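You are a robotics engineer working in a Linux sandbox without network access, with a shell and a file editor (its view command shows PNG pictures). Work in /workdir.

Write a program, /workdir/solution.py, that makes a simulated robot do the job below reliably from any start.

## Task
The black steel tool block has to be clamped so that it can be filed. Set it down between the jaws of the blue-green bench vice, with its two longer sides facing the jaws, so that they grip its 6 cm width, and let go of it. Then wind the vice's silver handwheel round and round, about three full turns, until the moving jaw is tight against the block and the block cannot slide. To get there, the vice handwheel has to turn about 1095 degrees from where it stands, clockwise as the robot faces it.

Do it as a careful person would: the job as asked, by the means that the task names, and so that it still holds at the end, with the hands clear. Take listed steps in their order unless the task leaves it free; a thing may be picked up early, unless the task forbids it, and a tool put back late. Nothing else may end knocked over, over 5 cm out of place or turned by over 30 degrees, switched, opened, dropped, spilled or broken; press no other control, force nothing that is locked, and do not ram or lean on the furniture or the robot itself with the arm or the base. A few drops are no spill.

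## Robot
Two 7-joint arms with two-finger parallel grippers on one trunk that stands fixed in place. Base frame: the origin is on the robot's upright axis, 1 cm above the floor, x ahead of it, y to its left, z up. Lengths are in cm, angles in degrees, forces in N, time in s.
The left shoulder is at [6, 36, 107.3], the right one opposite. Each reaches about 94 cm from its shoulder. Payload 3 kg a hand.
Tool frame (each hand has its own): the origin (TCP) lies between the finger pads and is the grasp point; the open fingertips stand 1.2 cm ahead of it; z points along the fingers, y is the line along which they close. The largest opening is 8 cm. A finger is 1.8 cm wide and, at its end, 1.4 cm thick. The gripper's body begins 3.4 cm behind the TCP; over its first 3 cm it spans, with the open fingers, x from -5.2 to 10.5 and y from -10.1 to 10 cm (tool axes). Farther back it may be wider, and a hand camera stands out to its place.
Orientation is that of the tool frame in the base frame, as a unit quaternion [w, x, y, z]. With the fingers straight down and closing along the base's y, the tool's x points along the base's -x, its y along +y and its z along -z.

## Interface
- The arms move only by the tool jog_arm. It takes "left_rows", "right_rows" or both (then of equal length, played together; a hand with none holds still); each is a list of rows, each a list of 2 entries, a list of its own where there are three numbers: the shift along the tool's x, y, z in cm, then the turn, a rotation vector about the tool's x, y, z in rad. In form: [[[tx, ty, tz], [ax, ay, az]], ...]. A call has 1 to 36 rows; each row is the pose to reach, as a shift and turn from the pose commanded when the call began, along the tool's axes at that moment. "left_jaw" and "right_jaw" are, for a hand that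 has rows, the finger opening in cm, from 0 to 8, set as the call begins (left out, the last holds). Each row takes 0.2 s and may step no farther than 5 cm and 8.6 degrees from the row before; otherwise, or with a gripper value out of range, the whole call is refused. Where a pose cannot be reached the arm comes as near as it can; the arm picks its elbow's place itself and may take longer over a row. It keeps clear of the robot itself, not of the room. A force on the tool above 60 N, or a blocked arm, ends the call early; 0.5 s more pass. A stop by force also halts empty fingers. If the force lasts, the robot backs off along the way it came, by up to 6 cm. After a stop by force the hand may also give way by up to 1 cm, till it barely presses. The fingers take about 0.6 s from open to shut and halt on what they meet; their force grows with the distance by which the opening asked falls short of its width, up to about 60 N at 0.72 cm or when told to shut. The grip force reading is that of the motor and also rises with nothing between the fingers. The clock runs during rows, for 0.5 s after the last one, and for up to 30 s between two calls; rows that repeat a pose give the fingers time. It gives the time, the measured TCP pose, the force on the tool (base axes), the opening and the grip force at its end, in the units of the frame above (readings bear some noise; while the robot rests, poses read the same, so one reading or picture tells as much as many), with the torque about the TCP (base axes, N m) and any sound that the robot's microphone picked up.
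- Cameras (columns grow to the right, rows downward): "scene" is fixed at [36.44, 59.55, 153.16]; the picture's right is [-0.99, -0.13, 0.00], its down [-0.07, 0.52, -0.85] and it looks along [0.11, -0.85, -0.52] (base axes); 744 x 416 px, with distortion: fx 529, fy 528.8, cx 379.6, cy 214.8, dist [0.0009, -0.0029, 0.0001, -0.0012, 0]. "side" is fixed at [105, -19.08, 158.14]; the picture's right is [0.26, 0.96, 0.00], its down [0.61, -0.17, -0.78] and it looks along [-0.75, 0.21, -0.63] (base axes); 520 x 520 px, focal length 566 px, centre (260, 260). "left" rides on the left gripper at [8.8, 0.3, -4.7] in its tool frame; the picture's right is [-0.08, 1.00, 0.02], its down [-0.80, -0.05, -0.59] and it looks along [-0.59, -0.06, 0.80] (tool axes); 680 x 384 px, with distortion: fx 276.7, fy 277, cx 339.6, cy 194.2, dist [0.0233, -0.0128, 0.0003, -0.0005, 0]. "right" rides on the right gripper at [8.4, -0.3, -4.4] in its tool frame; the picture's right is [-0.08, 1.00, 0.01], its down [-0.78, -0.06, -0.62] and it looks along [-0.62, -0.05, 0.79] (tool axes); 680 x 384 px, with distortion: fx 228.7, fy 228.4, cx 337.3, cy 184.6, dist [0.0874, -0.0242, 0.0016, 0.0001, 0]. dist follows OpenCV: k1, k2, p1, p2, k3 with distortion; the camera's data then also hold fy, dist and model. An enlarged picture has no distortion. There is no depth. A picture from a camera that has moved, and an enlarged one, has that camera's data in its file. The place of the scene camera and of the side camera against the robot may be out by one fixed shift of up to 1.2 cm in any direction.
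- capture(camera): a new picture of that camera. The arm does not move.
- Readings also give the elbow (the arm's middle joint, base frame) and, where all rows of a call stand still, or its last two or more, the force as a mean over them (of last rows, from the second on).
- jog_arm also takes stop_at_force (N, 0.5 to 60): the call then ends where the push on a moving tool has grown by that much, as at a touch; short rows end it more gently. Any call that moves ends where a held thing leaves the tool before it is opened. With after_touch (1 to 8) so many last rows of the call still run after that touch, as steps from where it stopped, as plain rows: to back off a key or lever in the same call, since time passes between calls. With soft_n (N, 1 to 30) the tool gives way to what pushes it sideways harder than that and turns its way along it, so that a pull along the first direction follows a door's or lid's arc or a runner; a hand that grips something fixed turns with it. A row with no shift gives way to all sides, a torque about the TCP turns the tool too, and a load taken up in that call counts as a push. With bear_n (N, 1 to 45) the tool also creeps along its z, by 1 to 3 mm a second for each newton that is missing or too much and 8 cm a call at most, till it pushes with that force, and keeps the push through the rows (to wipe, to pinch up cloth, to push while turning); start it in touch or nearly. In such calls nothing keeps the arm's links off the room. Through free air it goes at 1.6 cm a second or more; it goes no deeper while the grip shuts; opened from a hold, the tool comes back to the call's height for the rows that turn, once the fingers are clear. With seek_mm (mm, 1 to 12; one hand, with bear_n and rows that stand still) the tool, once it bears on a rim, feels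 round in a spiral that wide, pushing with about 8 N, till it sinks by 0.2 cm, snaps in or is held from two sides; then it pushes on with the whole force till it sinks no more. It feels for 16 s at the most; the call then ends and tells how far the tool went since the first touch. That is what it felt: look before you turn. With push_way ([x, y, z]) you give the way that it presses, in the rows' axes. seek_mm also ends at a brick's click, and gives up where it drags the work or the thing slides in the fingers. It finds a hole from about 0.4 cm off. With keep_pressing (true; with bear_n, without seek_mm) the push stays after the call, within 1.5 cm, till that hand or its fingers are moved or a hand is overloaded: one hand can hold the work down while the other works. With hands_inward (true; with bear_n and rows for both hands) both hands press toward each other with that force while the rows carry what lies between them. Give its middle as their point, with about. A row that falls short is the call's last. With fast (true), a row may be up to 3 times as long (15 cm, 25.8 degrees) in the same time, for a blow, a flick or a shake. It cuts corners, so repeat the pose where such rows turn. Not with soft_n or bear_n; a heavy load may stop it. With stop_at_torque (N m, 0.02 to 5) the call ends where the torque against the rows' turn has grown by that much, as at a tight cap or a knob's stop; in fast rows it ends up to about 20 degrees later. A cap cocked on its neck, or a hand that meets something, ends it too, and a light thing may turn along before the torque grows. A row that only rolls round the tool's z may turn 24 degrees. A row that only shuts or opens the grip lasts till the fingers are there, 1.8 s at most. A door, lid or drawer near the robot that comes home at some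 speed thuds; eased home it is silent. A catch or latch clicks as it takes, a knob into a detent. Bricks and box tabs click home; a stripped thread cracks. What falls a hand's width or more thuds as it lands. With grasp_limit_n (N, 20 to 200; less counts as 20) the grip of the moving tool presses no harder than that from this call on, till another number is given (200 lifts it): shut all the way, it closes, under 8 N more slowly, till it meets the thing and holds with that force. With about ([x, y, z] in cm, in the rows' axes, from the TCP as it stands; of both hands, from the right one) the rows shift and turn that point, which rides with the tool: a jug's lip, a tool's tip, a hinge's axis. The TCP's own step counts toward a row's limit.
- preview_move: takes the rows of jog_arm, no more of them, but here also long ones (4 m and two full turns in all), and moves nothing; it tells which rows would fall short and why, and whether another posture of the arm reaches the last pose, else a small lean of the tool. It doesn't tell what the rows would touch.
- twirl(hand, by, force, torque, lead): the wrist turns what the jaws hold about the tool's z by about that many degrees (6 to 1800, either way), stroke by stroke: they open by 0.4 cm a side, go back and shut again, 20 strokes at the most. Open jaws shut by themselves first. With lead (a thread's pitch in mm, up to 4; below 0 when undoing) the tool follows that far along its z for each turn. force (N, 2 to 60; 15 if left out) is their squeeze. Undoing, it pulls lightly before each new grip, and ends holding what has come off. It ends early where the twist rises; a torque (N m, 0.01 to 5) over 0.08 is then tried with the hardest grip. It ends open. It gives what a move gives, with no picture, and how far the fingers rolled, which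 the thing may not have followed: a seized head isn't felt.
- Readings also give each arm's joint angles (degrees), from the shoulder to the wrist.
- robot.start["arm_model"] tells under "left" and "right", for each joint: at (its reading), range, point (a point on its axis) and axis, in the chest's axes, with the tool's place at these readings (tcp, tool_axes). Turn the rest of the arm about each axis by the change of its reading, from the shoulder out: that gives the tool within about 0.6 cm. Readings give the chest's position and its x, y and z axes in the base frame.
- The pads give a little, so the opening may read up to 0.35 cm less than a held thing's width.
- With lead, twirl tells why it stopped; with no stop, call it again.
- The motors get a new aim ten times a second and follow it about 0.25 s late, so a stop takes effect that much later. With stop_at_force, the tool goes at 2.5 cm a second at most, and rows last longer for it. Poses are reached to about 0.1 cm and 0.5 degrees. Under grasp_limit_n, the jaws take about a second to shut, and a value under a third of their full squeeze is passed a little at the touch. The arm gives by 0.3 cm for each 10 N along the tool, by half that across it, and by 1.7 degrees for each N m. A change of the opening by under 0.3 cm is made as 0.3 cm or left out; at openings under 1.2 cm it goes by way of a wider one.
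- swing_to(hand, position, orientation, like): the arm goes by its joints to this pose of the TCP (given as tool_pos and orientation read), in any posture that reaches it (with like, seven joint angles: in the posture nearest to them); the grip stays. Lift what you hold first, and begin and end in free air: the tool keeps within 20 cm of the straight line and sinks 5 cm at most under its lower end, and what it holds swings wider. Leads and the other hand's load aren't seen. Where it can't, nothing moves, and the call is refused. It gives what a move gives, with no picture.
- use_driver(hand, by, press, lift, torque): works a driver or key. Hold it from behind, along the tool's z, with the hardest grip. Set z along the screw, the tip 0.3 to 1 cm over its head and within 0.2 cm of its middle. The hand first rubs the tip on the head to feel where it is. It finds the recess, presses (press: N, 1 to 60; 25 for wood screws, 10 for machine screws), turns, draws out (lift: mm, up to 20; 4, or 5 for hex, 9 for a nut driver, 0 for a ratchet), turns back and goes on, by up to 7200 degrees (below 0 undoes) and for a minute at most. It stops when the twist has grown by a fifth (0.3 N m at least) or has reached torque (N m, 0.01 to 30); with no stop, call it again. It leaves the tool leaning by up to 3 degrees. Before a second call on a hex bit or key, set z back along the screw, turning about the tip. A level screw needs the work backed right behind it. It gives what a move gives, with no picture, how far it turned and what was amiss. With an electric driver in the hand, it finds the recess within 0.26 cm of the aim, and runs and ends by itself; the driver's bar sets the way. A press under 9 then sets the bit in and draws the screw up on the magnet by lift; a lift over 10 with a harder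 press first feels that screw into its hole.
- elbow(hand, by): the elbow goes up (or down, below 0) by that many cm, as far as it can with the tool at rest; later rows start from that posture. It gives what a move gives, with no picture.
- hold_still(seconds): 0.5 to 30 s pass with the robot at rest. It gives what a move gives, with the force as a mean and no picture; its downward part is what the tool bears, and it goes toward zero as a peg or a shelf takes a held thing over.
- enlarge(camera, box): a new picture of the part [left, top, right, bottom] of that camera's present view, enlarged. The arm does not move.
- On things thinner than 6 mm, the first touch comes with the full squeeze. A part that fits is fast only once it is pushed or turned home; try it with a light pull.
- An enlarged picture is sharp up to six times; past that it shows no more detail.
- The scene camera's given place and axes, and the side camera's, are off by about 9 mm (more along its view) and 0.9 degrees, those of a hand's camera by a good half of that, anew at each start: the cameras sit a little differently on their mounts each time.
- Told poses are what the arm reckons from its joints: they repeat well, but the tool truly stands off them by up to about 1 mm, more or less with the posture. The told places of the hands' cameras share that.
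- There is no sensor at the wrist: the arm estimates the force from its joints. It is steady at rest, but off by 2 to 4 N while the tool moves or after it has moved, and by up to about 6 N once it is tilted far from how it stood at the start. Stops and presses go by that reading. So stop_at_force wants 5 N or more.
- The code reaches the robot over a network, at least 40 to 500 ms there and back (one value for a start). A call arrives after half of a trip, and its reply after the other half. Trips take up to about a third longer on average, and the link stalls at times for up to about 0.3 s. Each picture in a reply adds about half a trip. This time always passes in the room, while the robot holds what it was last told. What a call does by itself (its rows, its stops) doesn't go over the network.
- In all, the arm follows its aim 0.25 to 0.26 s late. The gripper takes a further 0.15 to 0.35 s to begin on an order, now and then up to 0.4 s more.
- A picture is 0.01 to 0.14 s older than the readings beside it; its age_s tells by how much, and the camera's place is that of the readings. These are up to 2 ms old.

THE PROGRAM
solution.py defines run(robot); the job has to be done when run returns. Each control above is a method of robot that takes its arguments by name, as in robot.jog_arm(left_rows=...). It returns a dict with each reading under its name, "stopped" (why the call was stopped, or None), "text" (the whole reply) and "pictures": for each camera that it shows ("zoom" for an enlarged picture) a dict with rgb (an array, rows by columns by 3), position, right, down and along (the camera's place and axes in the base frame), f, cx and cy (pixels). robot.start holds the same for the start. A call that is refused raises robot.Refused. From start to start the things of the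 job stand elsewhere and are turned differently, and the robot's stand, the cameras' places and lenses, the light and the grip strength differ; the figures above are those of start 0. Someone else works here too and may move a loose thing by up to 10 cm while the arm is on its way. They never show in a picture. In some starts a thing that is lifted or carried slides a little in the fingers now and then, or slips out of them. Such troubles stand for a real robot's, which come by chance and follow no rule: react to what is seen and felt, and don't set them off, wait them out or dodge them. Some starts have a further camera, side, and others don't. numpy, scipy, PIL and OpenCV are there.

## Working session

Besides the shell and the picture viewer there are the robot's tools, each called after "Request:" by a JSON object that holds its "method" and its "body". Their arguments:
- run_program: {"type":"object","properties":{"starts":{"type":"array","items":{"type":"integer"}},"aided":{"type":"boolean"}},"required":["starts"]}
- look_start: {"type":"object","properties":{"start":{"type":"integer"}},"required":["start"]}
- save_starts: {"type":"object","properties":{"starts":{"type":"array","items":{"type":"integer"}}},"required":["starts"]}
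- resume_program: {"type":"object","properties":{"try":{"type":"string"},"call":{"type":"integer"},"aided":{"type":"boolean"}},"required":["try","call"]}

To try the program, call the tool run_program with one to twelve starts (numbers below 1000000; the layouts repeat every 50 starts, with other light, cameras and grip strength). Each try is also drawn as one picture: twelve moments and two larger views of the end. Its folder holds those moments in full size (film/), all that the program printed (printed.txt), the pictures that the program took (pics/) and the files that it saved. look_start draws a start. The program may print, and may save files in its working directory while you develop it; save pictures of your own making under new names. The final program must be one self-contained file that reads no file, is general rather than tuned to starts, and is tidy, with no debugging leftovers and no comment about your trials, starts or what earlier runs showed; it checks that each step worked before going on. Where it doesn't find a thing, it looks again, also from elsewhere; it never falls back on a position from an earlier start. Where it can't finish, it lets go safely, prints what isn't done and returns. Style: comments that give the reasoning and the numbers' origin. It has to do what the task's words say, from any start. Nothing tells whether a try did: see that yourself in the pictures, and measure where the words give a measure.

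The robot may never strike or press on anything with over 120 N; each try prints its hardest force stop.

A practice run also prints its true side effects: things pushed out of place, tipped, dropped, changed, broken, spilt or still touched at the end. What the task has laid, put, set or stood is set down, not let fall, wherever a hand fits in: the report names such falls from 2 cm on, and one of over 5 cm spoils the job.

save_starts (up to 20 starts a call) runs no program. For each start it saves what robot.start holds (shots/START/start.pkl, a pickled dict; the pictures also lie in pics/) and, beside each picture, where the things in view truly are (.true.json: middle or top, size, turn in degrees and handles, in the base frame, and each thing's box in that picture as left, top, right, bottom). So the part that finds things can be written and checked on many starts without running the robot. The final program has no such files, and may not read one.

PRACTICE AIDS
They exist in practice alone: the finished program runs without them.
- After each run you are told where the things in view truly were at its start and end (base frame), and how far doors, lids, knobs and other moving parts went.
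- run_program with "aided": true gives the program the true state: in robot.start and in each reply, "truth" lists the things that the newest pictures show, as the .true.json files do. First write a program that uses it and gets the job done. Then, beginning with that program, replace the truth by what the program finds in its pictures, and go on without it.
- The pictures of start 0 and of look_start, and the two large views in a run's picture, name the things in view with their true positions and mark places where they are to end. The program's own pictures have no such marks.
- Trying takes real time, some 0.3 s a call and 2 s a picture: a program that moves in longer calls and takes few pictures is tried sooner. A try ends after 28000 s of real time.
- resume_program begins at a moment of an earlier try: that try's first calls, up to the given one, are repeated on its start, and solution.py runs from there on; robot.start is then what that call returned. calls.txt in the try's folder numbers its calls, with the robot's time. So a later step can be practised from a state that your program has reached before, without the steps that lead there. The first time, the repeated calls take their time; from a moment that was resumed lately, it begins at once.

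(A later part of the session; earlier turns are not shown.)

```bash
cd /workdir && cat src/b_see.py dev/log.py dev/ed.py dev/brief.py; ls runs dev
```

```text
# ------------------------------------------------------------------ seeing

HANDS = ("left", "right")
# How far a camera may sit off its told place (cm) and axes (degrees), as the interface states.
HAND_MOUNT, FIXED_MOUNT = [0.4] * 3 + [0.4] * 3, [0.8] * 3 + [0.7] * 3
# A thing counts as seen if this share of its edges shows. That is well over chance, by which one
# edge in three is found within 1 pixel where 3 are searched.
SEEN = 0.58


def tool_pose(reply, hand):
    w, x, y, z = reply[hand + "_orientation"]
    return np.array(reply[hand + "_tool_pos"], float), Rotation.from_quat([x, y, z, w]).as_matrix()


def pick(image, pixels):
    """Bilinear samples of an image at an array of (column, row); 0 outside it."""
    where = [pixels[..., 1], pixels[..., 0]]
    return ndimage.map_coordinates(image, where, order=1, output=np.float32)


class View:
    """One picture, the maps made from it, and its camera.

    `mount` is the camera's mounting error (shift and turn in its own axes). All views of one
    camera share that array, and fits refine it in place.
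    """

    def __init__(self, camera, picture, mount, reply):
        self.camera, self.mount = camera, mount
        self.place = np.array(picture["position"], float)
        self.axes = np.array([picture["right"], picture["down"], picture["along"]], float).T
        self.focal = np.array([picture["f"], picture.get("fy", picture["f"])])
        self.centre = np.array([picture["cx"], picture["cy"]])
        self.distortion = picture.get("dist", np.zeros(5))
        rgb = cv2.GaussianBlur(np.asarray(picture["rgb"], np.float32), (0, 0), 0.7)
        self.colour = np.sqrt(rgb + 10).transpose(2, 0, 1)  # the root evens out the grain
        self.dark = -np.log(rgb.mean(2) + 12)  # in logs, contrast doesn't depend on the light
        self.teal = self.teal_map(cv2.GaussianBlur(rgb, (0, 0), 1.0))
        self.free = np.zeros(rgb.shape[:2], np.uint8)  # 1 where neither border nor finger is
        self.free[4:-4, 4:-4] = 1
        if camera in HANDS:
            position, axes = tool_pose(reply, camera)
            # A finger's tip and root with 0.6 cm all round, for the mounting error.
            finger = np.vstack([box((-1.5, -0.6, -1.2), (1.5, 2, 1.8)),
                                box((-1.7, -0.3, -5), (1.7, 3.4, -3))])
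            finger[:, 1] += reply[camera + "_gripper_width"] / 2
            for side in (1, -1):
                pixels = self.project(position + (finger * [1, side, 1]) @ axes.T)
                cv2.fillConvexPoly(self.free, cv2.convexHull(pixels.astype(np.int32)), 0)

    @staticmethod
    def teal_map(rgb):
        """0 to 1: green and blue about equal, and both well over red."""
        logs = np.log(rgb + 8)
        tint = logs - logs.mean(2, keepdims=True)
        greyish = (length(tint) < 0.22) & (rgb.mean(2) > 50)
        if greyish.any():  # floor, wall and robot are grey: their tint is the camera's cast
            logs = logs - np.median(tint[greyish], 0)
        red, green, blue = logs.transpose(2, 0, 1)
        strength = (green + blue) / 2 - red
        hue = (blue - green) / np.maximum(strength, 0.05)  # green paint < -0.5, blue paint > 0.7
        return np.clip(strength / 0.2 - 0.3, 0, 1) * np.clip(3 - 5 * np.abs(hue - 0.05), 0, 1)

    @property
    def eye(self):
        return self.place + self.axes @ self.mount[:3]

    def project(self, points):
        seen = (points - self.eye) @ (self.axes @ turn(self.mount[3:]))
        depth = np.maximum(seen[..., 2], 1e-3)
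        x, y = seen[..., 0] / depth, seen[..., 1] / depth
        x, y = np.clip(x, -5, 5), np.clip(y, -5, 5)
        r2 = np.minimum(x * x + y * y, 3)  # beyond the picture the lens formula folds back
        k1, k2, p1, p2, k3 = self.distortion
        gain = 1 + r2 * (k1 + r2 * (k2 + r2 * k3))
        bent = [x * gain + 2 * p1 * x * y + p2 * (r2 + 2 * x * x),
                y * gain + 2 * p2 * x * y + p1 * (r2 + 2 * y * y)]
        return np.stack(bent, -1) * self.focal + self.centre

    def sample(self, image, points):
        """The map's values where the points show, and whether they are in free view."""
        pixels = self.project(points)
        return pick(image, pixels), pick(self.free, pixels) > 0.5


class Matches:
    """For points on a model's edges, the picture's edge within `reach` pixels across each.

    With a long reach only the borders of the marked solids are sought, with their sign, since
    those can't be mixed up. With a short one, any edge of any colour counts. The search can be
    kept to a `part` of the model (a mask of corners), and to what the `vice` doesn't hide.
    """

    def __init__(self, view, shape, corners, reach, part=None, vice=None):
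        a, b, share = shape.edge_samples(corners, view.eye)
        points, along = between(corners, a, b, share), corners[b] - corners[a]
        pixels = view.project(points)
        tangent = view.project(points + 0.01 * along) - pixels
        tangent /= length(tangent)[:, None] + 1e-12
        normal = tangent[:, ::-1] * [1, -1]
        steps = np.arange(-reach - 1, reach + 1.01, 0.5)
        line = pixels[:, None] + steps[:, None] * normal[:, None]
        band = np.array([line + k * tangent[:, None] for k in (-1, 0, 1)])
        usable = pick(view.free, pixels) > 0.5
        if part is not None:
            usable &= part[a]
        if vice is not None:
            usable &= VICE.cast(vice.corners(), view.eye, points)[0] > 0.98
        if reach > 3:
            across = np.cross(along, points - view.eye)  # the 3-D way of `normal`
            across *= 0.1 / length(across)[:, None]
            ahead, behind = (shape.marked[shape.cast(corners, view.eye, points + way)[1]]
                             for way in (across, -across))
            profile = pick(getattr(view, shape.cue), band).mean(0)
            # Times 4 brings the cue's steps to the size of the colour's.
            slope = 4 * (profile[:, 2:] - profile[:, :-2]) * (ahead - behind)[:, None]
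            usable &= ahead != behind
        else:
            profile = np.stack([pick(channel, band).mean(0) for channel in view.colour], -1)
            slope = length(profile[:, 2:] - profile[:, :-2])
        before, middle, after, steps = slope[:, :-2], slope[:, 1:-1], slope[:, 2:], steps[2:-2]
        merit = middle * (middle > before) * (middle >= after) * np.exp(-1.5 * (steps / reach) ** 2)
        best = np.arange(len(merit)), merit.argmax(1)
        bend = np.minimum(before[best] - 2 * middle[best] + after[best], -1e-6)
        offset = steps[best[1]] + 0.25 * (before[best] - after[best]) / bend  # parabola's peak
        found = usable & (merit[best] > 0.12)  # weaker steps are grain
        self.sought = usable.sum()
        self.where = a[found], b[found], share[found]
        self.target = (pixels + offset[:, None] * normal)[found]
        self.normal, self.weight = normal[found], np.minimum(middle[best] / 0.6, 1)[found]
        self.view = view

    def misses(self, corners):
        """How many pixels each model point lies off its edge."""
        pixels = self.view.project(between(corners, *self.where))
        return np.sum((pixels - self.target) * self.normal, 1)


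def fit(views, shape, corners_of, guess, spread, reaches, calibrate=False, **limits):
    """Refine the values `guess` (uncertain by `spread`) until corners_of(values) lies on the
    views' edges. With `calibrate`, the cameras' mounting errors are refined too."""
    mounts = {view.camera: view.mount for view in views} if calibrate else {}
    count = len(guess)
    state = np.concatenate([guess, *mounts.values()])
    prior = np.concatenate([guess, np.zeros(6 * len(mounts))])
    unit = np.concatenate([spread, *[HAND_MOUNT if c in HANDS else FIXED_MOUNT for c in mounts]])

    def adopt(values):
        for mount, error in zip(mounts.values(), values[count:].reshape(-1, 6)):
            mount[:] = error
        return corners_of(values[:count])

    def misses(matches, values):
        corners = adopt(values)
        return np.concatenate([m.misses(corners) for m in matches])

    for reach in reaches:
        matches = [Matches(view, shape, adopt(state), reach, **limits) for view in views]
        miss = misses(matches, state)
        slopes = np.array([misses(matches, state + 1e-3 * d) - miss for d in np.diag(unit)]) / 1e-3
        strength = np.concatenate([m.weight for m in matches])
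        step = np.zeros(len(state))
        for _ in range(6):  # least squares, reweighted so that wrong matches lose their say
            weight = strength / (1 + ((miss + step @ slopes) / (0.3 * reach)) ** 2) / reach
            step = -np.linalg.solve(slopes * weight @ slopes.T + np.eye(len(state)),
                                    slopes @ (weight * miss) + (state - prior) / unit)
        state = state + step * unit
    adopt(state)
    return state[:count]


def agreement(views, shape, corners, **limits):
    """The share of the model's visible edges that the pictures show within a pixel."""
    matches = [Matches(view, shape, corners, 3, **limits) for view in views]
    hits = sum(np.sum(np.abs(m.misses(corners)) < 1) for m in matches)
    return hits / max(sum(m.sought for m in matches), 30)


def fit_vice(views, vice, reaches):
    """Refine the vice's place and size, and with them the cameras."""
    def placed(values):
        return Vice([*values, vice.wheel, vice.travel])

    return placed(fit(views, VICE, lambda values: placed(values).corners(), vice.values[:5],
                      [2, 2, 2, 5, 0.03], reaches, calibrate=True))


def read_wheel_and_jaw(views, vice):
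    """Try every angle of the peg and every place of the moving jaw against the pictures. The
    peg takes views from two sides, as one line of sight crosses its circle twice."""
    def best(options, part):
        return max(options, key=lambda v: agreement(views, VICE, v.corners(), part=part))

    vice = best([vice.wound(a, vice.travel) for a in range(-180, 180, 2)], PEG_CORNERS)
    vice = best([vice.wound(vice.wheel, t) for t in np.arange(-1.5, 2.5, 0.08)], SLIDING_CORNERS)
    return vice.wound(*fit(views, VICE, lambda values: vice.wound(*values).corners(),
                           vice.values[5:], [2, 0.1], (3, 2)))


def find_vice(views):
    """Search all that the arms can reach for the vice's pattern of blue-green; None if absent."""
    low, size = np.array([-10, -110, 62]), (130, 220, 60)
    cells = grid(*map(np.arange, size))
    votes = np.zeros(len(cells))
    for view in views:
        teal, free = view.sample(cv2.GaussianBlur(view.teal, (0, 0), 2), cells + low)
        votes += (teal - 0.3) * free  # a hand may hide it, so "not teal" counts for less
    votes = votes.reshape(size)
    # Teal: the tops of both jaws and of the bearing, and the base's flanks. Not teal: the gap,
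    # where bed and plates show, and the air all round.
    pattern = [(grid((6, 8.5, 11), (-4.5, -1.5, 1.5, 4.5), [JAW_TOP]), 1),
               (grid([-6], (-5, -2.5, 0, 2.5, 5), [JAW_TOP]), 1),
               (grid([-11.4], (-2, 0, 2), [9.5]), 0.5),
               (grid((-11, -6, 0, 6, 11), (-6, 6), [4]), 0.5),
               (grid((-1.5, 0, 1.5), (-3, 0, 3), [7.5]), -1),
               (grid((-12, -6, 0, 6, 12), (-11, 11), [6]), -1),
               (grid((-19, 17), (-6, 0, 6), [6]), -1)]
    seeds = cells[np.argsort(ndimage.uniform_filter(votes, (5, 5, 1)).ravel())[-6000:]]
    guesses = []
    for yaw in range(-90, 91, 6):  # the handwheel faces the robot, more or less
        origins = seeds - rot_z(yaw) @ [8.5, 0, JAW_TOP]  # a seed stands for the fixed jaw's top
        score = 0
        for points, weight in pattern:
            where = (origins[:, None] + points @ rot_z(yaw).T).transpose(2, 0, 1)
            score = score + weight * ndimage.map_coordinates(votes, where, order=0).mean(1)
        guesses.append((score.max(), *(origins[score.argmax()] + low), yaw, 1, 0, 0))
    for _, *values in sorted(guesses, reverse=True)[:3]:
        vice = fit_vice(views, Vice(values), (20, 16, 12, 9, 6, 4, 3, 2))
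        if sum(agreement([view], VICE, vice.corners()) > SEEN for view in views) >= 2:
            return vice
        for view in views:
            view.mount[:] = 0
    return None


def pin_places(view, vice, floor):
    """The likeliest places of a block's pin, were the block standing at the height `floor` of
    the vice frame: small spots that are brighter than everything right round them."""
    xs, ys = np.arange(-22, 32, 0.15), np.arange(-14, 52, 0.15)  # the bench within reach
    points = vice.at(grid(xs, ys, [floor + PINS[0, 2]]))
    dark, free = (a.reshape(len(xs), -1) for a in view.sample(view.dark, points))
    dark = cv2.GaussianBlur(dark, (0, 0), 1)
    ring = np.abs(length(grid(range(-6, 7), range(-6, 7))).reshape(13, 13) - 5) < 0.5  # 0.75 cm
    spot = (cv2.erode(dark, ring.astype(np.uint8)) - dark) * free
    peaks = np.flatnonzero((spot == cv2.dilate(spot, np.ones((9, 9)))) & (spot > 0.1))
    return points[peaks[np.argsort(-spot.ravel()[peaks])[:12]]]


def block_likeness(view, feet, axes, scale):
    """How much the view looks like an upright block at each of the poses: about 1 if so, 0 or
    less if not. Pins must be bright, the body evenly dark, and the outline darker inside."""
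    def sample(local):
        return view.sample(view.dark, feet[:, None] + scale * local @ axes.transpose(0, 2, 1))

    eye = np.einsum("nij,ni->nj", axes, view.eye - feet) / scale
    inside = grid(np.linspace(-2.8, 2.8, 5), np.linspace(-2.3, 2.3, 5), (0.6, BODY_TOP))
    body, free = sample(inside[length(inside[:, None] - PINS).min(1) > 1])
    shade = np.quantile(body, 0.15, axis=1)
    sight = eye[:, None] - PINS
    at_boss_top = PINS + sight * (BOSS_TOP - PINS[0, 2]) / sight[..., 2:]
    behind_boss = np.minimum(length(at_boss_top[..., :2]),
                             length((at_boss_top + PINS)[..., :2] / 2)) < BOSS_RADIUS + 0.2
    pins, shown = sample(PINS)
    pins = np.where(shown & ~behind_boss, np.clip((shade[:, None] - pins) / 0.35 - 1, -1, 1), 0.3)
    outline = 0
    for way, half, side in (((1, 0, 0), HALF_LENGTH, (0, 2.2, 0)), ((0, 1, 0), HALF_WIDTH, (2.7, 0, 0))):
        for out in (np.array(way), -np.array(way)):
            # A side that faces the camera ends at its foot, any other at its top.
            height = np.where(eye @ out > half, 0.3, BODY_TOP - 0.3)[:, None, None]
            edge = half * out + np.outer(np.linspace(-1, 1, 5), side) + height * UP
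            step = sample(edge - 0.35 * out)[0] - sample(edge + 0.35 * out)[0]
            outline = outline + np.clip(step / 0.3, -0.5, 1).mean(1) / 4
    black = np.clip((shade - np.median(view.dark)) / 0.5, -2, 1)
    return (0.45 * pins.mean(1) + 0.35 * outline + 0.2 * black) * (free.mean(1) > 0.7)


def spot_block(views, vice):
    """The six likeliest distinct poses for an upright block on the bench, on the vice's bed or
    on its jaws, each with its likeness."""
    found = []
    for floor in (0, BED, JAW_TOP):
        pins = np.vstack([pin_places(view, vice, floor) for view in views])
        axes = np.tile(turn(np.outer(np.arange(0, 360, 4), UP)), (len(pins), 1, 1))
        feet = np.repeat(pins, 90, 0) - vice.scale * axes @ PINS[0]
        x, y, _ = np.abs(vice.local(feet)).T
        possible = {0: (x > 15) | (y > 9), BED: (x < 2) & (y < 6.5), JAW_TOP: (x < 12) & (y < 6)}
        feet, axes = feet[possible[floor]], axes[possible[floor]]
        if len(feet):
            likeness = [block_likeness(view, feet, axes, vice.scale) for view in views]
            # A view in which the block is hidden has no veto.
            found += zip(zip(feet, axes), length(np.maximum(likeness, 0).T))
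    spots = []
    for pose, likeness in sorted(found, key=lambda spot: -spot[1]):
        if len(spots) < 6 and not any(alike(pose, other, 1.0) for other, _ in spots):
            spots.append((pose, likeness))
    return spots


def askew(block, other):
    """By how much one block is turned against the other; half a turn makes no difference."""
    return wrap(bearing(block[1][:, 0]) - bearing(other[1][:, 0]), 180)


def alike(block, other, leeway):
    """Whether two poses of the block are within `leeway` cm, and ten times as many degrees."""
    return length(block[0] - other[0]) < leeway and abs(askew(block, other)) < 10 * leeway


def fit_block(views, pose, vice, spread):
    """Refine a block's pose, and give it with its agreement. `spread` says how far it may shift,
    and turn about its boss, along the base's axes."""
    boss = vice.scale * (BODY_TOP + BOSS_TOP) / 2 * UP

    def moved(change):
        axes = turn(change[3:]) @ pose[1]
        return pose[0] + change[:3] + (pose[1] - axes) @ boss, axes

    def corners(change):
        return block_corners(moved(change), vice.scale)

    # A wide search mends a poor guess; a narrow one isn't drawn to the jaws' black plates.
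    changes = [fit(views, BLOCK, corners, np.zeros(6), spread, reaches, vice=vice)
               for reaches in ((16, 11, 7, 5, 3, 2), (3, 3, 3, 3, 2))]
    shares = [agreement(views, BLOCK, corners(change), vice=vice) for change in changes]
    return moved(changes[np.argmax(shares)]), max(shares)




# ==== development wrapper (not part of the final program)
import pickle as _pk, sys as _sys
_run = run
import builtins as _bi
_LOGF = []
def print(*a):
    _LOGF.append(' '.join(str(x) for x in a))
    if not str(a[0]).startswith(('#', '  ')): _bi.print(*a)
class _Log:
    def __init__(s, r): s._r = r; s.start = r.start; s.Refused = r.Refused; s.rec = []; s.n = 0
    def __getattr__(s, name):
        def call(**k):
            out = getattr(s._r, name)(**k); s.n += 1
            f = _sys._getframe(1); st = []
            while f and len(st) < 4: st.append(f.f_code.co_name); f = f.f_back
            st = '<'.join(x for x in st if x not in ('follow', 'run', '<listcomp>', 'load', 'wind', 'do', 'g'))
            job = _JOB[0]
            if name == 'jog_arm':
                h = 'left' if 'left_rows' in k else 'right'
                extra = [l for l in out['text'].split('\n') if not l.startswith(('left_', 'right_', 'chest', 't:')) and 'joints allow' not in l]
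                print(f"#{s.n} t{out['t']} {st} {h[0]} n{len(k[h+'_rows'])} p{out[h+'_tool_pos']} F{out[h+'_force']} w{out[h+'_gripper_width']}/{out[h+'_gripper_force']} q{[round(a) for a in out[h+'_joint angles']]}", *extra)
            elif name == 'preview_move':
                if 'short' in out['text']: print(f"#{s.n} preview {st}", out['text'][:260])
            elif name == 'capture':
                T = {t['name']: t for t in out.get('truth', [])}; b = T.get('tool block', {})
                s.rec.append((s.n, st, k['camera'], out, {c: m.copy() for c, m in job.mounts.items()}, None if job.vice is None else job.vice.values.copy(), {x: y for x, y in job.arms[k['camera'] == 'right'].reply.items() if x != 'pictures'}))
                if k['camera'] in HANDS and T: print(f"#{s.n} capture {st} {k['camera']} TRUE block", b.get('centre'), b.get('yaw'), b.get('tilt'), 'wheel', T.get('vice handwheel', {}).get('now'))
            else: print(f"#{s.n} {name} {st}")
            return out
        return call
_JOB = []
_ji = Job.__init__
def _init(self, robot): _ji(self, robot); _JOB.append(self)
Job.__init__ = _init
def _show(x):
    if isinstance(x, Vice): return np.round(x.values, 3).tolist()
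    if isinstance(x, Arm): return x.hand
    if isinstance(x, np.ndarray) and x.shape == (3, 3): return f"yaw{bearing(x[:,0]):.1f} tilt{np.degrees(np.arccos(min(1,x[2,2]))):.1f}"
    if isinstance(x, (np.ndarray, float, np.floating)): return np.round(np.asarray(x, float), 2).tolist()
    if isinstance(x, (list, tuple)): return [_show(y) for y in x[:4]]
    return x
def _trace(owner, name):
    f = owner[name] if isinstance(owner, dict) else getattr(owner, name)
    def g(*a, **k):
        r = f(*a, **k); print('   ', name, _show(r)); return r
    owner.__setitem__(name, g) if isinstance(owner, dict) else setattr(owner, name, g)
for _n in ('fit_vice', 'read_wheel_and_jaw', 'spot_block', 'fit_block'): _trace(globals(), _n)
for _n in ('plan_carry', 'plan_winding', 'approach_wheel', 'sweep', 'press_on'): _trace(Job, _n)
def run(robot):
    r = _Log(robot)
    try: _run(r)
    finally:
        _pk.dump(r.rec, open('rec.pkl', 'wb')); open('log.txt', 'w').write('\n'.join(_LOGF) + '\n')
def edit(path,*pairs):
    s=open('/workdir/'+path).read()
    for a,b in zip(pairs[::2],pairs[1::2]):
        if isinstance(a,tuple):
            i=s.index(a[0]); j=s.index(a[1],i) if a[1] else len(s); s=s[:i]+b+s[j:]
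        else:
            assert s.count(a)==1,(s.count(a),a); s=s.replace(a,b)
    open('/workdir/'+path,'w').write(s)
import re,sys
L=open(f'/workdir/runs/{sys.argv[1]}/log.txt').read().split('\n')
i=[k for k,l in enumerate(L) if (sys.argv[2] if len(sys.argv)>2 else 'plan_') in l][0]
last=None;n=0
for l in L[i:]:
    l=re.sub(r' stops so far: \d+','',l); l=re.sub(r'; the commanded pose.*','',l)
    if any(x in l for x in('fit_vice','fit_block','spot_block','capture','grip<','RG est','np.True_','let_go','leave_wheel')) and 'stopped' not in l: continue
    if 'survey' in l and 'preview' not in l and len(l)<140: continue
    if 'preview' in l:
        key=l.split()[2]
        if key==last: n+=1; continue
        last=key; l=re.sub(r'row \d+(, \d+)+','rows',l)
    else:
        last=None
        if ('press_on' in l or 'sweep' in l or 'grip_peg' in l) and l.startswith('#') and len(l)<135: continue
    if n: print('   ...',n,'more'); n=0
    print(l[:230].replace('can_follow<',''))
dev:
base.py
brief.py
cam.py
ed.py
exp_head.py
exp_regrip.py
fit0.py
kin.py
log.py
rec.py
src_v1
t_blk.py
t_dims.py
t_kin.py
t_peg.py
t_peg2.py
t_plan.py
t_see.py
t_w7.py

runs:
003_start0
004_start0
005_start0
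006_start0
007_start1
007_start2
007_start3
007_start31
007_start7
007_start9
008_start9
009_start9
010_start7
011_start7
012_start3
012_start7
012_start9
013_start2
013_start7
013_start9
014_start1
014_start17
014_start19
014_start31
014_start36
014_start7
015_start17
016_start51
016_start54
016_start55
016_start56
016_start58
016_start60
016_start61
016_start62
016_start63
016_start64
016_start65
016_start66
017_start36
017_start61
017_start66
018_start52
018_start57
018_start66
018_start68
018_start70
019_start36
019_start57
019_start66
020_start66
021_start66
022_start57
```

```bash
cd /workdir && grep -nE '^#(5[0-9][0-9]|6[0-4][0-9]) ' runs/019_start57/log.txt | grep -v preview | cut -c1-330 | tail -60
```

```text
659:#591 t627.3 travel<approach_wheel l n22 p[27.1, -45.6, 95.56] F[-1.1, 3.4, 2.7] w4.45/0.0 q[54, 62, 20, 75, 131, 72, -55]
661:#593 t632.7 move l n26 p[21.21, -50.46, 99.95] F[1.3, 3.9, 3.8] w4.45/0.7 q[60, 63, 23, 67, 134, 63, -56] stopped in row 21 (left hand): the force on the tool changed by as much as was asked; the commanded pose now lies on the row's line, as far along as the tool got
662:#594 t633.8 move<leave_wheel l n1 p[21.21, -50.49, 99.95] F[2.5, 5.8, 4.2] w4.45/0.9 q[60, 63, 23, 67, 134, 63, -56]
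663:#595 t634.8 grip<leave_wheel l n1 p[21.21, -50.49, 99.95] F[2.4, 5.9, 4.1] w4.45/0.6 q[60, 63, 23, 67, 134, 63, -56]
664:#596 t637.8 move<leave_wheel l n11 p[28.02, -44.64, 94.73] F[-1.5, 1.3, 1.1] w4.45/0.1 q[52, 63, 22, 76, 129, 73, -55]
667:#598 t643.7 travel<park<take_over l n20 p[44.85, 13.55, 127.02] F[-0.1, 1.4, -0.1] w4.45/0.0 q[23, -19, 5, 110, 2, 89, -2]
668:#600 t646.3 travel<look_at<survey r n7 p[24.66, -59.53, 117.45] F[-0.8, 1.6, 1.7] w7.94/0.0 q[-23, -52, -20, 144, -15, 86, -34]
669:#601 capture look<look_at<survey<inspect_vice right TRUE block [35.5, -67.1, 99.8] 41.0 0 wheel 1100.9
671:#603 t652.6 travel<look_at<survey r n14 p[27.16, -54.92, 117.42] F[-0.9, 2.1, 1.4] w7.94/0.0 q[-49, -51, 5, 147, 4, 85, 54]
672:#604 capture look<look_at<survey<inspect_vice right TRUE block [35.5, -67.1, 99.8] 41.0 0 wheel 1100.9
674:#606 t658.6 travel<look_at<survey r n12 p[30.35, -62.58, 117.02] F[0.4, 1.1, -1.6] w7.94/0.0 q[-37, -19, -9, 122, -2, 102, 1]
675:#607 capture look<look_at<survey<inspect_vice right TRUE block [35.5, -67.1, 99.8] 41.0 0 wheel 1100.9
703:#633 t680.9 travel<park<take_over r n5 p[29.25, -59.26, 127.32] F[-2.2, 3.0, 1.1] w7.94/0.1 q[-38, -40, -5, 125, -3, 94, 3]
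704:#635 t686.5 travel<look_at<survey l n22 p[32.69, -44.75, 109.27] F[1.8, 0.2, -0.7] w8.02/0.0 q[53, 43, 24, 71, 16, 32, -47]
705:#636 capture look<look_at<survey<inspect_vice left TRUE block [35.5, -67.1, 99.8] 41.0 0 wheel 1100.9
707:#638 t692.0 travel<look_at<survey l n8 p[24.29, -47.55, 112.63] F[-0.8, 2.6, -0.7] w8.02/0.1 q[83, 47, -7, 50, -4, 54, 19]
708:#639 capture look<look_at<survey<inspect_vice left TRUE block [35.5, -67.1, 99.8] 41.0 0 wheel 1100.9
710:#641 t696.7 travel<look_at<survey l n4 p[26.99, -45.84, 111.61] F[0.4, 0.7, 0.4] w8.02/0.1 q[75, 39, 1, 68, 0, 37, -2]
711:#642 capture look<look_at<survey<inspect_vice left TRUE block [35.5, -67.1, 99.8] 41.0 0 wheel 1100.9
```

```bash
cd /workdir && cat runs/0{13,14,15,16,17,18,19}_*/log.txt | grep -E '^#' | grep -v preview | grep -v capture | sed -E 's/^.* q\[[^]]*\]//' | sed -E 's/[0-9]+(\.[0-9]+)?/N/g' | sort | uniq -c | sort -rn | head -20 | cut -c1-500
```

```text
   3254 
    138  stops so far: N
     20  stopped in row N (right hand): the force on the tool changed by as much as was asked; the commanded pose now lies on the row's line, as far along as the tool got
     19  stopped in row N (left hand): the force on the tool changed by as much as was asked; the commanded pose now lies on the row's line, as far along as the tool got
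      6  stopped in row N (right hand): the held thing left the tool; the commanded pose is now the measured one
      4  stops so far: N, the hardest at N N
      3  stopped in row N (left hand): the held thing left the tool; the commanded pose is now the measured one
      2  left hand out of reach, approached as far as the arm can: row N (row N: the arm would meet the other arm; short by N cm and N degrees) stops so far: N
      2  heard: thud stopped in row N (right hand): the held thing left the tool; the commanded pose is now the measured one
      1  stops so far: N stopped in row N (right hand): the arm was blocked (hand on something outside); the commanded pose is now the measured one
      1  stops so far: N stopped in row N (left hand): the arm was blocked (arm near the other arm); the commanded pose is now the measured one
      1  right hand out of reach, approached as far as the arm can: row N (row N: joint N at its end (N is at the shoulder); short by N cm and N degrees) stops so far: N
      1  left hand out of reach, approached as far as the arm can: row N (row N: the arm would meet the other arm; short by N cm and N degrees)
      1  left hand out of reach, approached as far as the arm can: row N (row N: the arm is stretched; short by N cm and N degrees) stops so far: N, the hardest at N N stopped in row N (left hand): the force on the tool passed its limit at N N (the readings are from after the stop); the commanded pose is now the measured one
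      1  left hand out of reach, approached as far as the arm can: row N (row N: joint N, N at its end (N is at the shoulder); short by N cm and N degrees)
      1  heard: thud stopped in row N (left hand): the held thing left the tool; the commanded pose is now the measured onecat: 'runs/015_*/log.txt': No such file or directory
```

```bash
cd /workdir && sed -n '590,662p' runs/019_start57/log.txt | grep -v "preview can" | cut -c1-360 | tail -60; ls runs/019_start57; sed -n '585,596p' runs/019_start57/calls.txt | cut -c1-300
```

```text
#591 t627.3 travel<approach_wheel l n22 p[27.1, -45.6, 95.56] F[-1.1, 3.4, 2.7] w4.45/0.0 q[54, 62, 20, 75, 131, 72, -55]
    approach_wheel ['left', -120, 60]
#593 t632.7 move l n26 p[21.21, -50.46, 99.95] F[1.3, 3.9, 3.8] w4.45/0.7 q[60, 63, 23, 67, 134, 63, -56] stopped in row 21 (left hand): the force on the tool changed by as much as was asked; the commanded pose now lies on the row's line, as far along as the tool got
#594 t633.8 move<leave_wheel l n1 p[21.21, -50.49, 99.95] F[2.5, 5.8, 4.2] w4.45/0.9 q[60, 63, 23, 67, 134, 63, -56]
calls.txt
film
film.png
log.txt
pics
printed.txt
rec.pkl
solution.py
585 606.3 s preview_move
586 606.6 s preview_move
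587 607.0 s preview_move
588 607.3 s preview_move
589 607.6 s preview_move
590 608.0 s preview_move
591 608.3 s preview_move
592 608.6 s preview_move
593 609.0 s preview_move
594 609.3 s preview_move
595 609.6 s preview_move
596 610.0 s preview_move
```

```bash
cd /workdir && grep -v "preview can" runs/019_start57/log.txt | grep -B45 '^#591' | grep -v fit_ | cut -c1-300; grep -E '^#(589|590|592) ' runs/019_start57/log.txt | cut -c1-400
```

```text
#455 t530.4 move<press_on l n1 p[21.05, -52.19, 102.27] F[25.6, 27.6, 6.1] w2.13/22.9 q[45, 76, 62, 64, 134, 40, -86]
#456 t531.4 move<press_on l n1 p[21.05, -52.19, 102.27] F[25.6, 27.7, 6.2] w2.13/23.4 q[45, 76, 62, 64, 134, 40, -86]
#457 t532.5 move<press_on l n1 p[21.04, -52.19, 102.27] F[25.6, 27.7, 6.2] w2.13/23.3 q[45, 76, 62, 64, 134, 40, -86]
#458 t533.5 move<press_on l n1 p[21.04, -52.2, 102.27] F[25.6, 27.7, 6.3] w2.13/23.3 q[45, 76, 62, 64, 134, 40, -86]
#459 t534.5 move<press_on l n1 p[21.04, -52.2, 102.27] F[25.5, 27.6, 6.3] w2.13/22.9 q[45, 76, 62, 64, 134, 40, -86]
#460 t535.5 move<press_on l n1 p[21.04, -52.2, 102.28] F[25.6, 27.6, 6.3] w2.13/23.2 q[45, 76, 62, 64, 134, 40, -86]
#461 t536.6 move<press_on l n1 p[21.04, -52.2, 102.28] F[25.6, 27.4, 6.3] w2.13/22.9 q[45, 76, 62, 64, 134, 40, -86]
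#462 t537.6 move<press_on l n1 p[21.04, -52.2, 102.28] F[25.7, 27.6, 6.3] w2.13/22.6 q[45, 76, 62, 64, 134, 40, -86]
#463 t538.6 move<press_on l n1 p[21.03, -52.2, 102.28] F[25.4, 27.6, 6.3] w2.13/22.6 q[45, 76, 62, 64, 134, 40, -86]
#464 t539.7 move<press_on l n1 p[21.03, -52.2, 102.28] F[25.4, 27.5, 6.3] w2.13/23.3 q[45, 76, 62, 64, 134, 40, -86]
#465 t540.7 move<press_on l n1 p[21.03, -52.2, 102.28] F[25.4, 27.3, 6.2] w2.13/22.5 q[45, 76, 62, 64, 134, 40, -86]
#466 t541.8 move<press_on l n1 p[21.03, -52.21, 102.28] F[25.4, 27.4, 6.4] w2.13/22.8 q[45, 76, 62, 64, 134, 40, -86]
#467 t542.8 move<press_on l n1 p[21.03, -52.21, 102.28] F[25.5, 27.5, 6.3] w2.13/22.7 q[45, 76, 62, 64, 134, 40, -86]
#468 t543.8 move<press_on l n1 p[21.03, -52.21, 102.28] F[25.3, 27.3, 6.4] w2.13/23.1 q[45, 76, 62, 64, 134, 40, -86]
#469 t544.9 move<press_on l n1 p[21.02, -52.21, 102.28] F[25.1, 27.3, 6.3] w2.13/22.9 q[45, 76, 62, 64, 134, 40, -86]
#470 t545.9 move<press_on l n1 p[21.02, -52.21, 102.29] F[25.3, 27.1, 6.3] w2.13/22.8 q[45, 76, 62, 64, 134, 40, -86]
#471 t546.9 move<press_on l n1 p[21.02, -52.22, 102.29] F[25.3, 27.1, 6.3] w2.13/22.6 q[45, 76, 62, 64, 134, 40, -86]
#472 t548.0 move<press_on l n1 p[21.02, -52.22, 102.29] F[25.4, 27.0, 6.4] w2.13/23.1 q[45, 76, 62, 64, 134, 40, -86]
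#473 t549.0 move<press_on l n1 p[21.0, -52.22, 102.31] F[25.2, 27.1, 6.5] w2.13/22.6 q[45, 76, 62, 64, 134, 40, -86]
#474 t550.0 move<press_on l n1 p[21.0, -52.22, 102.31] F[25.1, 26.8, 6.4] w2.13/22.9 q[45, 76, 62, 64, 134, 40, -86]
#475 t551.0 move<press_on l n1 p[21.0, -52.22, 102.31] F[25.1, 26.8, 6.4] w2.13/23.0 q[45, 76, 62, 64, 134, 40, -86] left hand out of reach, approached as far as the arm can: row 1 (row 1: the arm would meet the other arm; short by 0.3 cm and 0.0 degrees)
#476 t552.1 move<leave_wheel l n1 p[21.0, -52.22, 102.31] F[25.3, 26.9, 6.4] w2.13/22.6 q[45, 76, 62, 64, 134, 40, -86]
#477 t554.5 grip<leave_wheel l n1 p[21.0, -52.22, 102.31] F[0.6, 3.7, 0.4] w4.52/0.0 q[45, 76, 62, 64, 134, 40, -86]
#478 t558.0 move<leave_wheel l n13 p[27.53, -45.94, 95.76] F[-1.2, 0.9, 0.9] w4.52/0.0 q[32, 76, 59, 78, 127, 48, -81]
Looking again, since the hand was stopped while it tightened.
    plan_winding [['left', -90, 45], ['left', -60, 45], ['left', -30, 60], ['left', -60, 60]]
#480 t560.2 travel<park<take_over r n2 p[29.31, -59.33, 127.29] F[0.3, 3.2, 2.2] w6.16/0.0 q[-32, -40, -8, 125, -5, 94, 6]
#482 t566.6 travel<look_at<survey l n26 p[30.98, -45.7, 109.13] F[1.1, 0.2, 1.7] w8.02/0.1 q[66, 42, 7, 68, 31, 36, -53]
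#483 capture look<look_at<survey<inspect_vice left TRUE block [35.5, -67.1, 99.8] 41.0 0 wheel 1101.0
#485 t571.5 travel<look_at<survey l n8 p[22.47, -48.43, 112.46] F[1.9, 1.6, -1.8] w8.02/0.0 q[90, 52, -21, 44, 8, 57, 15]
#486 capture look<look_at<survey<inspect_vice left TRUE block [35.5, -67.1, 99.8] 41.0 0 wheel 1101.0
#488 t575.6 travel<look_at<survey l n4 p[25.19, -46.83, 111.54] F[-0.3, 1.1, 0.0] w8.02/0.0 q[86, 41, -14, 65, 13, 40, -7]
#489 capture look<look_at<survey<inspect_vice left TRUE block [35.5, -67.1, 99.8] 41.0 0 wheel 1101.0
    read_wheel_and_jaw [34.901, -66.419, 90.625, -49.211, 1.074, 20.483, 1.741]
    spot_block [[[[46.73, -84.84, 90.62], 'yaw176.0 tilt0.0'], 0.51], [[[59.48, -77.76, 90.62], 'yaw-132.0 tilt0.0'], 0.5], [[[16.84, -60.61, 90.62], 'yaw84.0 tilt0.0'], 0.47], [[[17.81, -71.68, 90.62], 'yaw60.0 tilt0.0'], 0.47]]
#591 t627.3 travel<approach_wheel l n22 p[27.1, -45.6, 95.56] F[-1.1, 3.4, 2.7] w4.45/0.0 q[54, 62, 20, 75, 131, 72, -55]
#589 preview can_follow<travel<approach_wheel left hand would fall short: row 15 (row 15: joint 2 at its end (1 is at the shoulder); short by 0.6 cm and 4.0 degrees; another posture of the arm reaches the last pose)
```

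```bash
cd /workdir && grep -E 'press_on|leave_wheel' runs/019_start36/log.txt | tail -22 | cut -c1-200; echo; grep -E 'press_on|leave_wheel|grip_peg' runs/019_start57/log.txt | awk -F'[# ]' '$2>=405 && $2<=456' | cut -c1-200
```

```text
    press_on [866.21, np.True_]
#146 t264.1 move<press_on l n1 p[50.01, -6.78, 92.17] F[-6.9, 19.7, 7.9] w1.91/19.7 q[109, 37, -64, 129, -32, 9, 89]
#147 t265.0 move<press_on l n1 p[50.02, -6.97, 92.31] F[-0.6, 14.2, 1.0] w1.93/20.4 q[109, 37, -64, 129, -32, 9, 89]
#148 t265.8 move<press_on l n1 p[50.04, -7.3, 92.49] F[-0.6, 12.5, 0.0] w1.93/20.3 q[109, 36, -64, 128, -32, 10, 88]
#149 t266.5 move<press_on l n1 p[50.03, -7.63, 92.68] F[2.6, 11.1, -0.7] w1.91/19.1 q[109, 36, -64, 128, -32, 10, 88]
#150 t267.3 move<press_on l n1 p[50.05, -7.78, 92.74] F[-0.9, 12.9, -2.0] w1.89/19.0 q[109, 36, -64, 128, -31, 10, 88]
#151 t268.1 move<press_on l n1 p[50.06, -8.01, 92.81] F[0.5, 15.4, 0.1] w1.91/19.7 q[109, 36, -63, 127, -31, 11, 88]
#152 t268.9 move<press_on l n1 p[50.08, -8.43, 92.92] F[0.1, 13.3, -0.4] w1.93/20.2 q[108, 36, -63, 127, -31, 12, 88]
#153 t269.7 move<press_on l n1 p[50.08, -8.71, 93.01] F[-2.5, 15.2, 0.1] w1.93/20.3 q[108, 37, -62, 126, -31, 12, 88]
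#154 t270.5 move<press_on l n1 p[50.09, -8.9, 93.0] F[-2.6, 17.8, 0.5] w1.91/19.7 q[108, 37, -62, 126, -31, 12, 88]
#155 t271.3 move<press_on l n1 p[50.09, -8.92, 93.0] F[-2.2, 22.8, 1.1] w1.91/19.6 q[108, 37, -62, 126, -30, 12, 88]
#156 t272.0 move<press_on l n1 p[50.09, -9.12, 93.02] F[-2.4, 24.7, 1.8] w1.91/18.9 q[108, 37, -62, 125, -30, 13, 88]
#157 t272.8 move<press_on l n1 p[50.1, -9.23, 93.04] F[-6.5, 30.4, 3.6] w1.91/19.6 q[108, 37, -62, 125, -30, 14, 88]
#158 t273.6 move<press_on l n1 p[50.07, -9.46, 93.01] F[-3.9, 30.1, 3.7] w1.93/20.0 q[108, 37, -61, 124, -30, 14, 88]
#159 t274.4 move<press_on l n1 p[50.11, -9.58, 93.0] F[-5.1, 34.9, 4.5] w1.93/20.3 q[108, 37, -61, 124, -30, 14, 88]
#160 t275.2 move<press_on l n1 p[50.11, -9.61, 93.0] F[-3.6, 38.9, 5.6] w1.93/21.2 q[108, 37, -61, 124, -30, 15, 88]
#161 t276.0 move<press_on l n1 p[50.12, -9.64, 93.02] F[-4.7, 43.2, 6.7] w1.94/21.7 q[108, 37, -61, 124, -29, 15, 88]
#162 t276.8 move<press_on l n1 p[50.12, -9.68, 93.01] F[-5.6, 47.7, 7.4] w2.0/23.6 q[108, 37, -61, 124, -29, 16, 88]
    press_on [1101.21, np.False_]
#163 t277.6 move<leave_wheel l n1 p[50.12, -9.65, 93.01] F[-2.9, 9.7, -2.4] w1.93/20.5 q[108, 37, -61, 124, -29, 16, 88]
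#164 t279.2 grip<leave_wheel l n1 p[50.12, -9.65, 93.01] F[0.7, 0.7, -0.6] w4.54/0.2 q[108, 37, -61, 124, -29, 16, 88]
#165 t280.8 move<leave_wheel l n5 p[50.12, -10.06, 97.79] F[0.7, 1.3, -1.9] w4.54/0.0 q[111, 31, -64, 123, -30, 21, 85]

#405 t478.7 move<press_on l n1 p[21.1, -52.15, 102.25] F[26.7, 29.0, 6.5] w2.13/22.8 q[45, 76, 62, 64, 134, 41, -86]
#406 t479.7 move<press_on l n1 p[21.1, -52.15, 102.25] F[26.8, 29.0, 6.5] w2.13/22.7 q[45, 76, 62, 64, 134, 41, -86]
#407 t480.8 move<press_on l n1 p[21.1, -52.15, 102.25] F[26.8, 28.8, 6.3] w2.13/23.3 q[45, 76, 62, 64, 134, 41, -86]
#408 t481.8 move<press_on l n1 p[21.1, -52.15, 102.25] F[26.9, 28.9, 6.4] w2.13/22.6 q[45, 76, 62, 64, 134, 41, -86]
#409 t482.8 move<press_on l n1 p[21.1, -52.15, 102.25] F[26.2, 31.0, 6.5] w2.13/22.6 q[45, 76, 62, 64, 134, 41, -86]
#410 t483.9 move<press_on l n1 p[21.09, -52.15, 102.25] F[26.3, 30.8, 6.5] w2.13/22.9 q[45, 76, 62, 64, 134, 41, -86]
#411 t484.9 move<press_on l n1 p[21.09, -52.15, 102.25] F[26.3, 31.0, 6.6] w2.13/22.9 q[45, 76, 62, 64, 134, 41, -86]
#412 t485.9 move<press_on l n1 p[21.09, -52.15, 102.25] F[26.1, 30.7, 6.5] w2.13/23.1 q[45, 76, 62, 64, 134, 41, -86]
#413 t487.0 move<press_on l n1 p[21.09, -52.15, 102.25] F[26.2, 30.9, 6.4] w2.13/22.9 q[45, 76, 62, 64, 134, 41, -86]
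#414 t488.0 move<press_on l n1 p[21.09, -52.16, 102.25] F[26.3, 30.8, 6.5] w2.13/22.4 q[45, 76, 62, 64, 134, 41, -86]
#415 t489.1 move<press_on l n1 p[21.09, -52.16, 102.25] F[26.3, 30.8, 6.5] w2.13/23.0 q[45, 76, 62, 64, 134, 41, -86]
#416 t490.1 move<press_on l n1 p[21.09, -52.16, 102.25] F[26.2, 30.7, 6.4] w2.13/23.0 q[45, 76, 62, 64, 134, 41, -86]
#417 t491.1 move<press_on l n1 p[21.09, -52.16, 102.25] F[26.2, 30.7, 6.3] w2.13/23.2 q[45, 76, 62, 64, 134, 41, -86]
#418 t492.2 move<press_on l n1 p[21.09, -52.16, 102.25] F[26.0, 30.7, 6.4] w2.13/23.8 q[45, 76, 62, 64, 134, 41, -86]
#419 t493.2 move<press_on l n1 p[21.09, -52.16, 102.25] F[26.1, 30.6, 6.5] w2.13/22.5 q[45, 76, 62, 64, 134, 41, -86]
#420 t494.2 move<press_on l n1 p[21.08, -52.16, 102.25] F[26.3, 30.8, 6.4] w2.13/22.7 q[45, 76, 62, 64, 134, 41, -86]
#421 t495.3 move<press_on l n1 p[21.08, -52.16, 102.25] F[26.1, 30.6, 6.4] w2.13/23.1 q[45, 76, 62, 64, 134, 41, -86]
#422 t496.3 move<press_on l n1 p[21.08, -52.16, 102.25] F[26.2, 30.5, 6.4] w2.13/22.5 q[45, 76, 62, 64, 134, 41, -86]
#423 t497.3 move<press_on l n1 p[21.08, -52.16, 102.25] F[26.0, 30.6, 6.5] w2.13/22.7 q[45, 76, 62, 64, 134, 41, -86]
#424 t498.4 move<press_on l n1 p[21.08, -52.17, 102.25] F[26.1, 30.5, 6.6] w2.13/22.6 q[45, 76, 62, 64, 134, 41, -86]
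#425 t499.4 move<press_on l n1 p[21.08, -52.17, 102.25] F[26.1, 30.5, 6.5] w2.13/23.3 q[45, 76, 62, 64, 134, 40, -86]
#426 t500.4 move<press_on l n1 p[21.08, -52.17, 102.25] F[26.2, 30.5, 6.5] w2.13/22.9 q[45, 76, 62, 64, 134, 40, -86]
#427 t501.5 move<press_on l n1 p[21.08, -52.17, 102.25] F[26.2, 30.3, 6.5] w2.13/23.3 q[45, 76, 62, 64, 134, 40, -86]
#428 t502.5 move<press_on l n1 p[21.07, -52.17, 102.25] F[26.0, 30.4, 6.5] w2.13/23.0 q[45, 76, 62, 64, 134, 40, -86]
#429 t503.5 move<press_on l n1 p[21.07, -52.17, 102.25] F[26.2, 30.3, 6.6] w2.13/22.8 q[45, 76, 62, 64, 134, 40, -86]
#430 t504.6 move<press_on l n1 p[21.07, -52.17, 102.26] F[25.9, 30.2, 6.7] w2.13/22.8 q[45, 76, 62, 64, 134, 40, -86]
#431 t505.6 move<press_on l n1 p[21.07, -52.17, 102.26] F[25.9, 30.1, 6.6] w2.13/23.3 q[45, 76, 62, 64, 134, 40, -86]
#432 t506.6 move<press_on l n1 p[21.07, -52.18, 102.26] F[26.0, 30.1, 6.6] w2.13/22.8 q[45, 76, 62, 64, 134, 40, -86]
#433 t507.7 move<press_on l n1 p[21.07, -52.18, 102.26] F[26.0, 30.2, 6.6] w2.13/23.1 q[45, 76, 62, 64, 134, 40, -86]
#434 t508.7 move<press_on l n1 p[21.07, -52.18, 102.26] F[25.8, 30.0, 6.5] w2.13/22.6 q[45, 76, 62, 64, 134, 40, -86]
#435 t509.7 move<press_on l n1 p[21.06, -52.18, 102.26] F[26.0, 30.1, 6.5] w2.13/23.0 q[45, 76, 62, 64, 134, 40, -86]
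#436 t510.8 move<press_on l n1 p[21.06, -52.18, 102.26] F[25.7, 30.2, 6.6] w2.13/23.0 q[45, 76, 62, 64, 134, 40, -86]
#437 t511.8 move<press_on l n1 p[21.06, -52.18, 102.26] F[25.8, 30.0, 6.7] w2.13/22.4 q[45, 76, 62, 64, 134, 40, -86]
#438 t512.8 move<press_on l n1 p[21.06, -52.18, 102.26] F[25.8, 30.0, 6.6] w2.13/22.6 q[45, 76, 62, 64, 134, 40, -86]
#439 t513.9 move<press_on l n1 p[21.06, -52.18, 102.26] F[25.8, 30.0, 6.6] w2.13/23.1 q[45, 76, 62, 64, 134, 40, -86]
#440 t514.9 move<press_on l n1 p[21.06, -52.18, 102.26] F[25.8, 30.0, 6.6] w2.13/23.0 q[45, 76, 62, 64, 134, 40, -86]
#441 t515.9 move<press_on l n1 p[21.06, -52.18, 102.26] F[25.7, 30.1, 6.7] w2.13/22.9 q[45, 76, 62, 64, 134, 40, -86]
#442 t517.0 move<press_on l n1 p[21.06, -52.19, 102.26] F[25.9, 29.9, 6.6] w2.13/22.8 q[45, 76, 62, 64, 134, 40, -86]
#443 t518.0 move<press_on l n1 p[21.06, -52.19, 102.26] F[25.8, 29.9, 6.5] w2.13/22.8 q[45, 76, 62, 64, 134, 40, -86]
#444 t519.0 move<press_on l n1 p[21.05, -52.19, 102.26] F[25.8, 29.9, 6.5] w2.13/22.6 q[45, 76, 62, 64, 134, 40, -86]
#445 t520.1 move<press_on l n1 p[21.05, -52.19, 102.26] F[25.6, 29.6, 6.6] w2.13/22.7 q[45, 76, 62, 64, 134, 40, -86]
#446 t521.1 move<press_on l n1 p[21.05, -52.19, 102.26] F[25.8, 29.8, 6.5] w2.13/23.5 q[45, 76, 62, 64, 134, 40, -86]
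#447 t522.1 move<press_on l n1 p[21.05, -52.19, 102.26] F[25.6, 29.8, 6.5] w2.13/22.7 q[45, 76, 62, 64, 134, 40, -86]
#448 t523.2 move<press_on l n1 p[21.07, -52.18, 102.26] F[25.5, 29.7, 6.6] w2.13/22.9 q[45, 76, 62, 64, 134, 40, -86]
#449 t524.2 move<press_on l n1 p[21.06, -52.18, 102.27] F[25.3, 29.7, 6.6] w2.13/22.9 q[45, 76, 62, 64, 134, 40, -86]
#450 t525.2 move<press_on l n1 p[21.06, -52.18, 102.27] F[25.5, 29.2, 6.5] w2.13/23.1 q[45, 76, 62, 64, 134, 40, -86]
#451 t526.2 move<press_on l n1 p[21.06, -52.18, 102.27] F[25.7, 29.3, 6.5] w2.13/23.4 q[45, 76, 62, 64, 134, 40, -86]
#452 t527.3 move<press_on l n1 p[21.05, -52.19, 102.27] F[25.8, 28.2, 6.3] w2.13/23.3 q[45, 76, 62, 64, 134, 40, -86]
#453 t528.3 move<press_on l n1 p[21.05, -52.19, 102.27] F[25.6, 28.1, 6.4] w2.13/22.5 q[45, 76, 62, 64, 134, 40, -86]
#454 t529.4 move<press_on l n1 p[21.05, -52.19, 102.27] F[25.6, 27.8, 6.3] w2.13/22.8 q[45, 76, 62, 64, 134, 40, -86]
#455 t530.4 move<press_on l n1 p[21.05, -52.19, 102.27] F[25.6, 27.6, 6.1] w2.13/22.9 q[45, 76, 62, 64, 134, 40, -86]
#456 t531.4 move<press_on l n1 p[21.05, -52.19, 102.27] F[25.6, 27.7, 6.2] w2.13/23.4 q[45, 76, 62, 64, 134, 40, -86]
```

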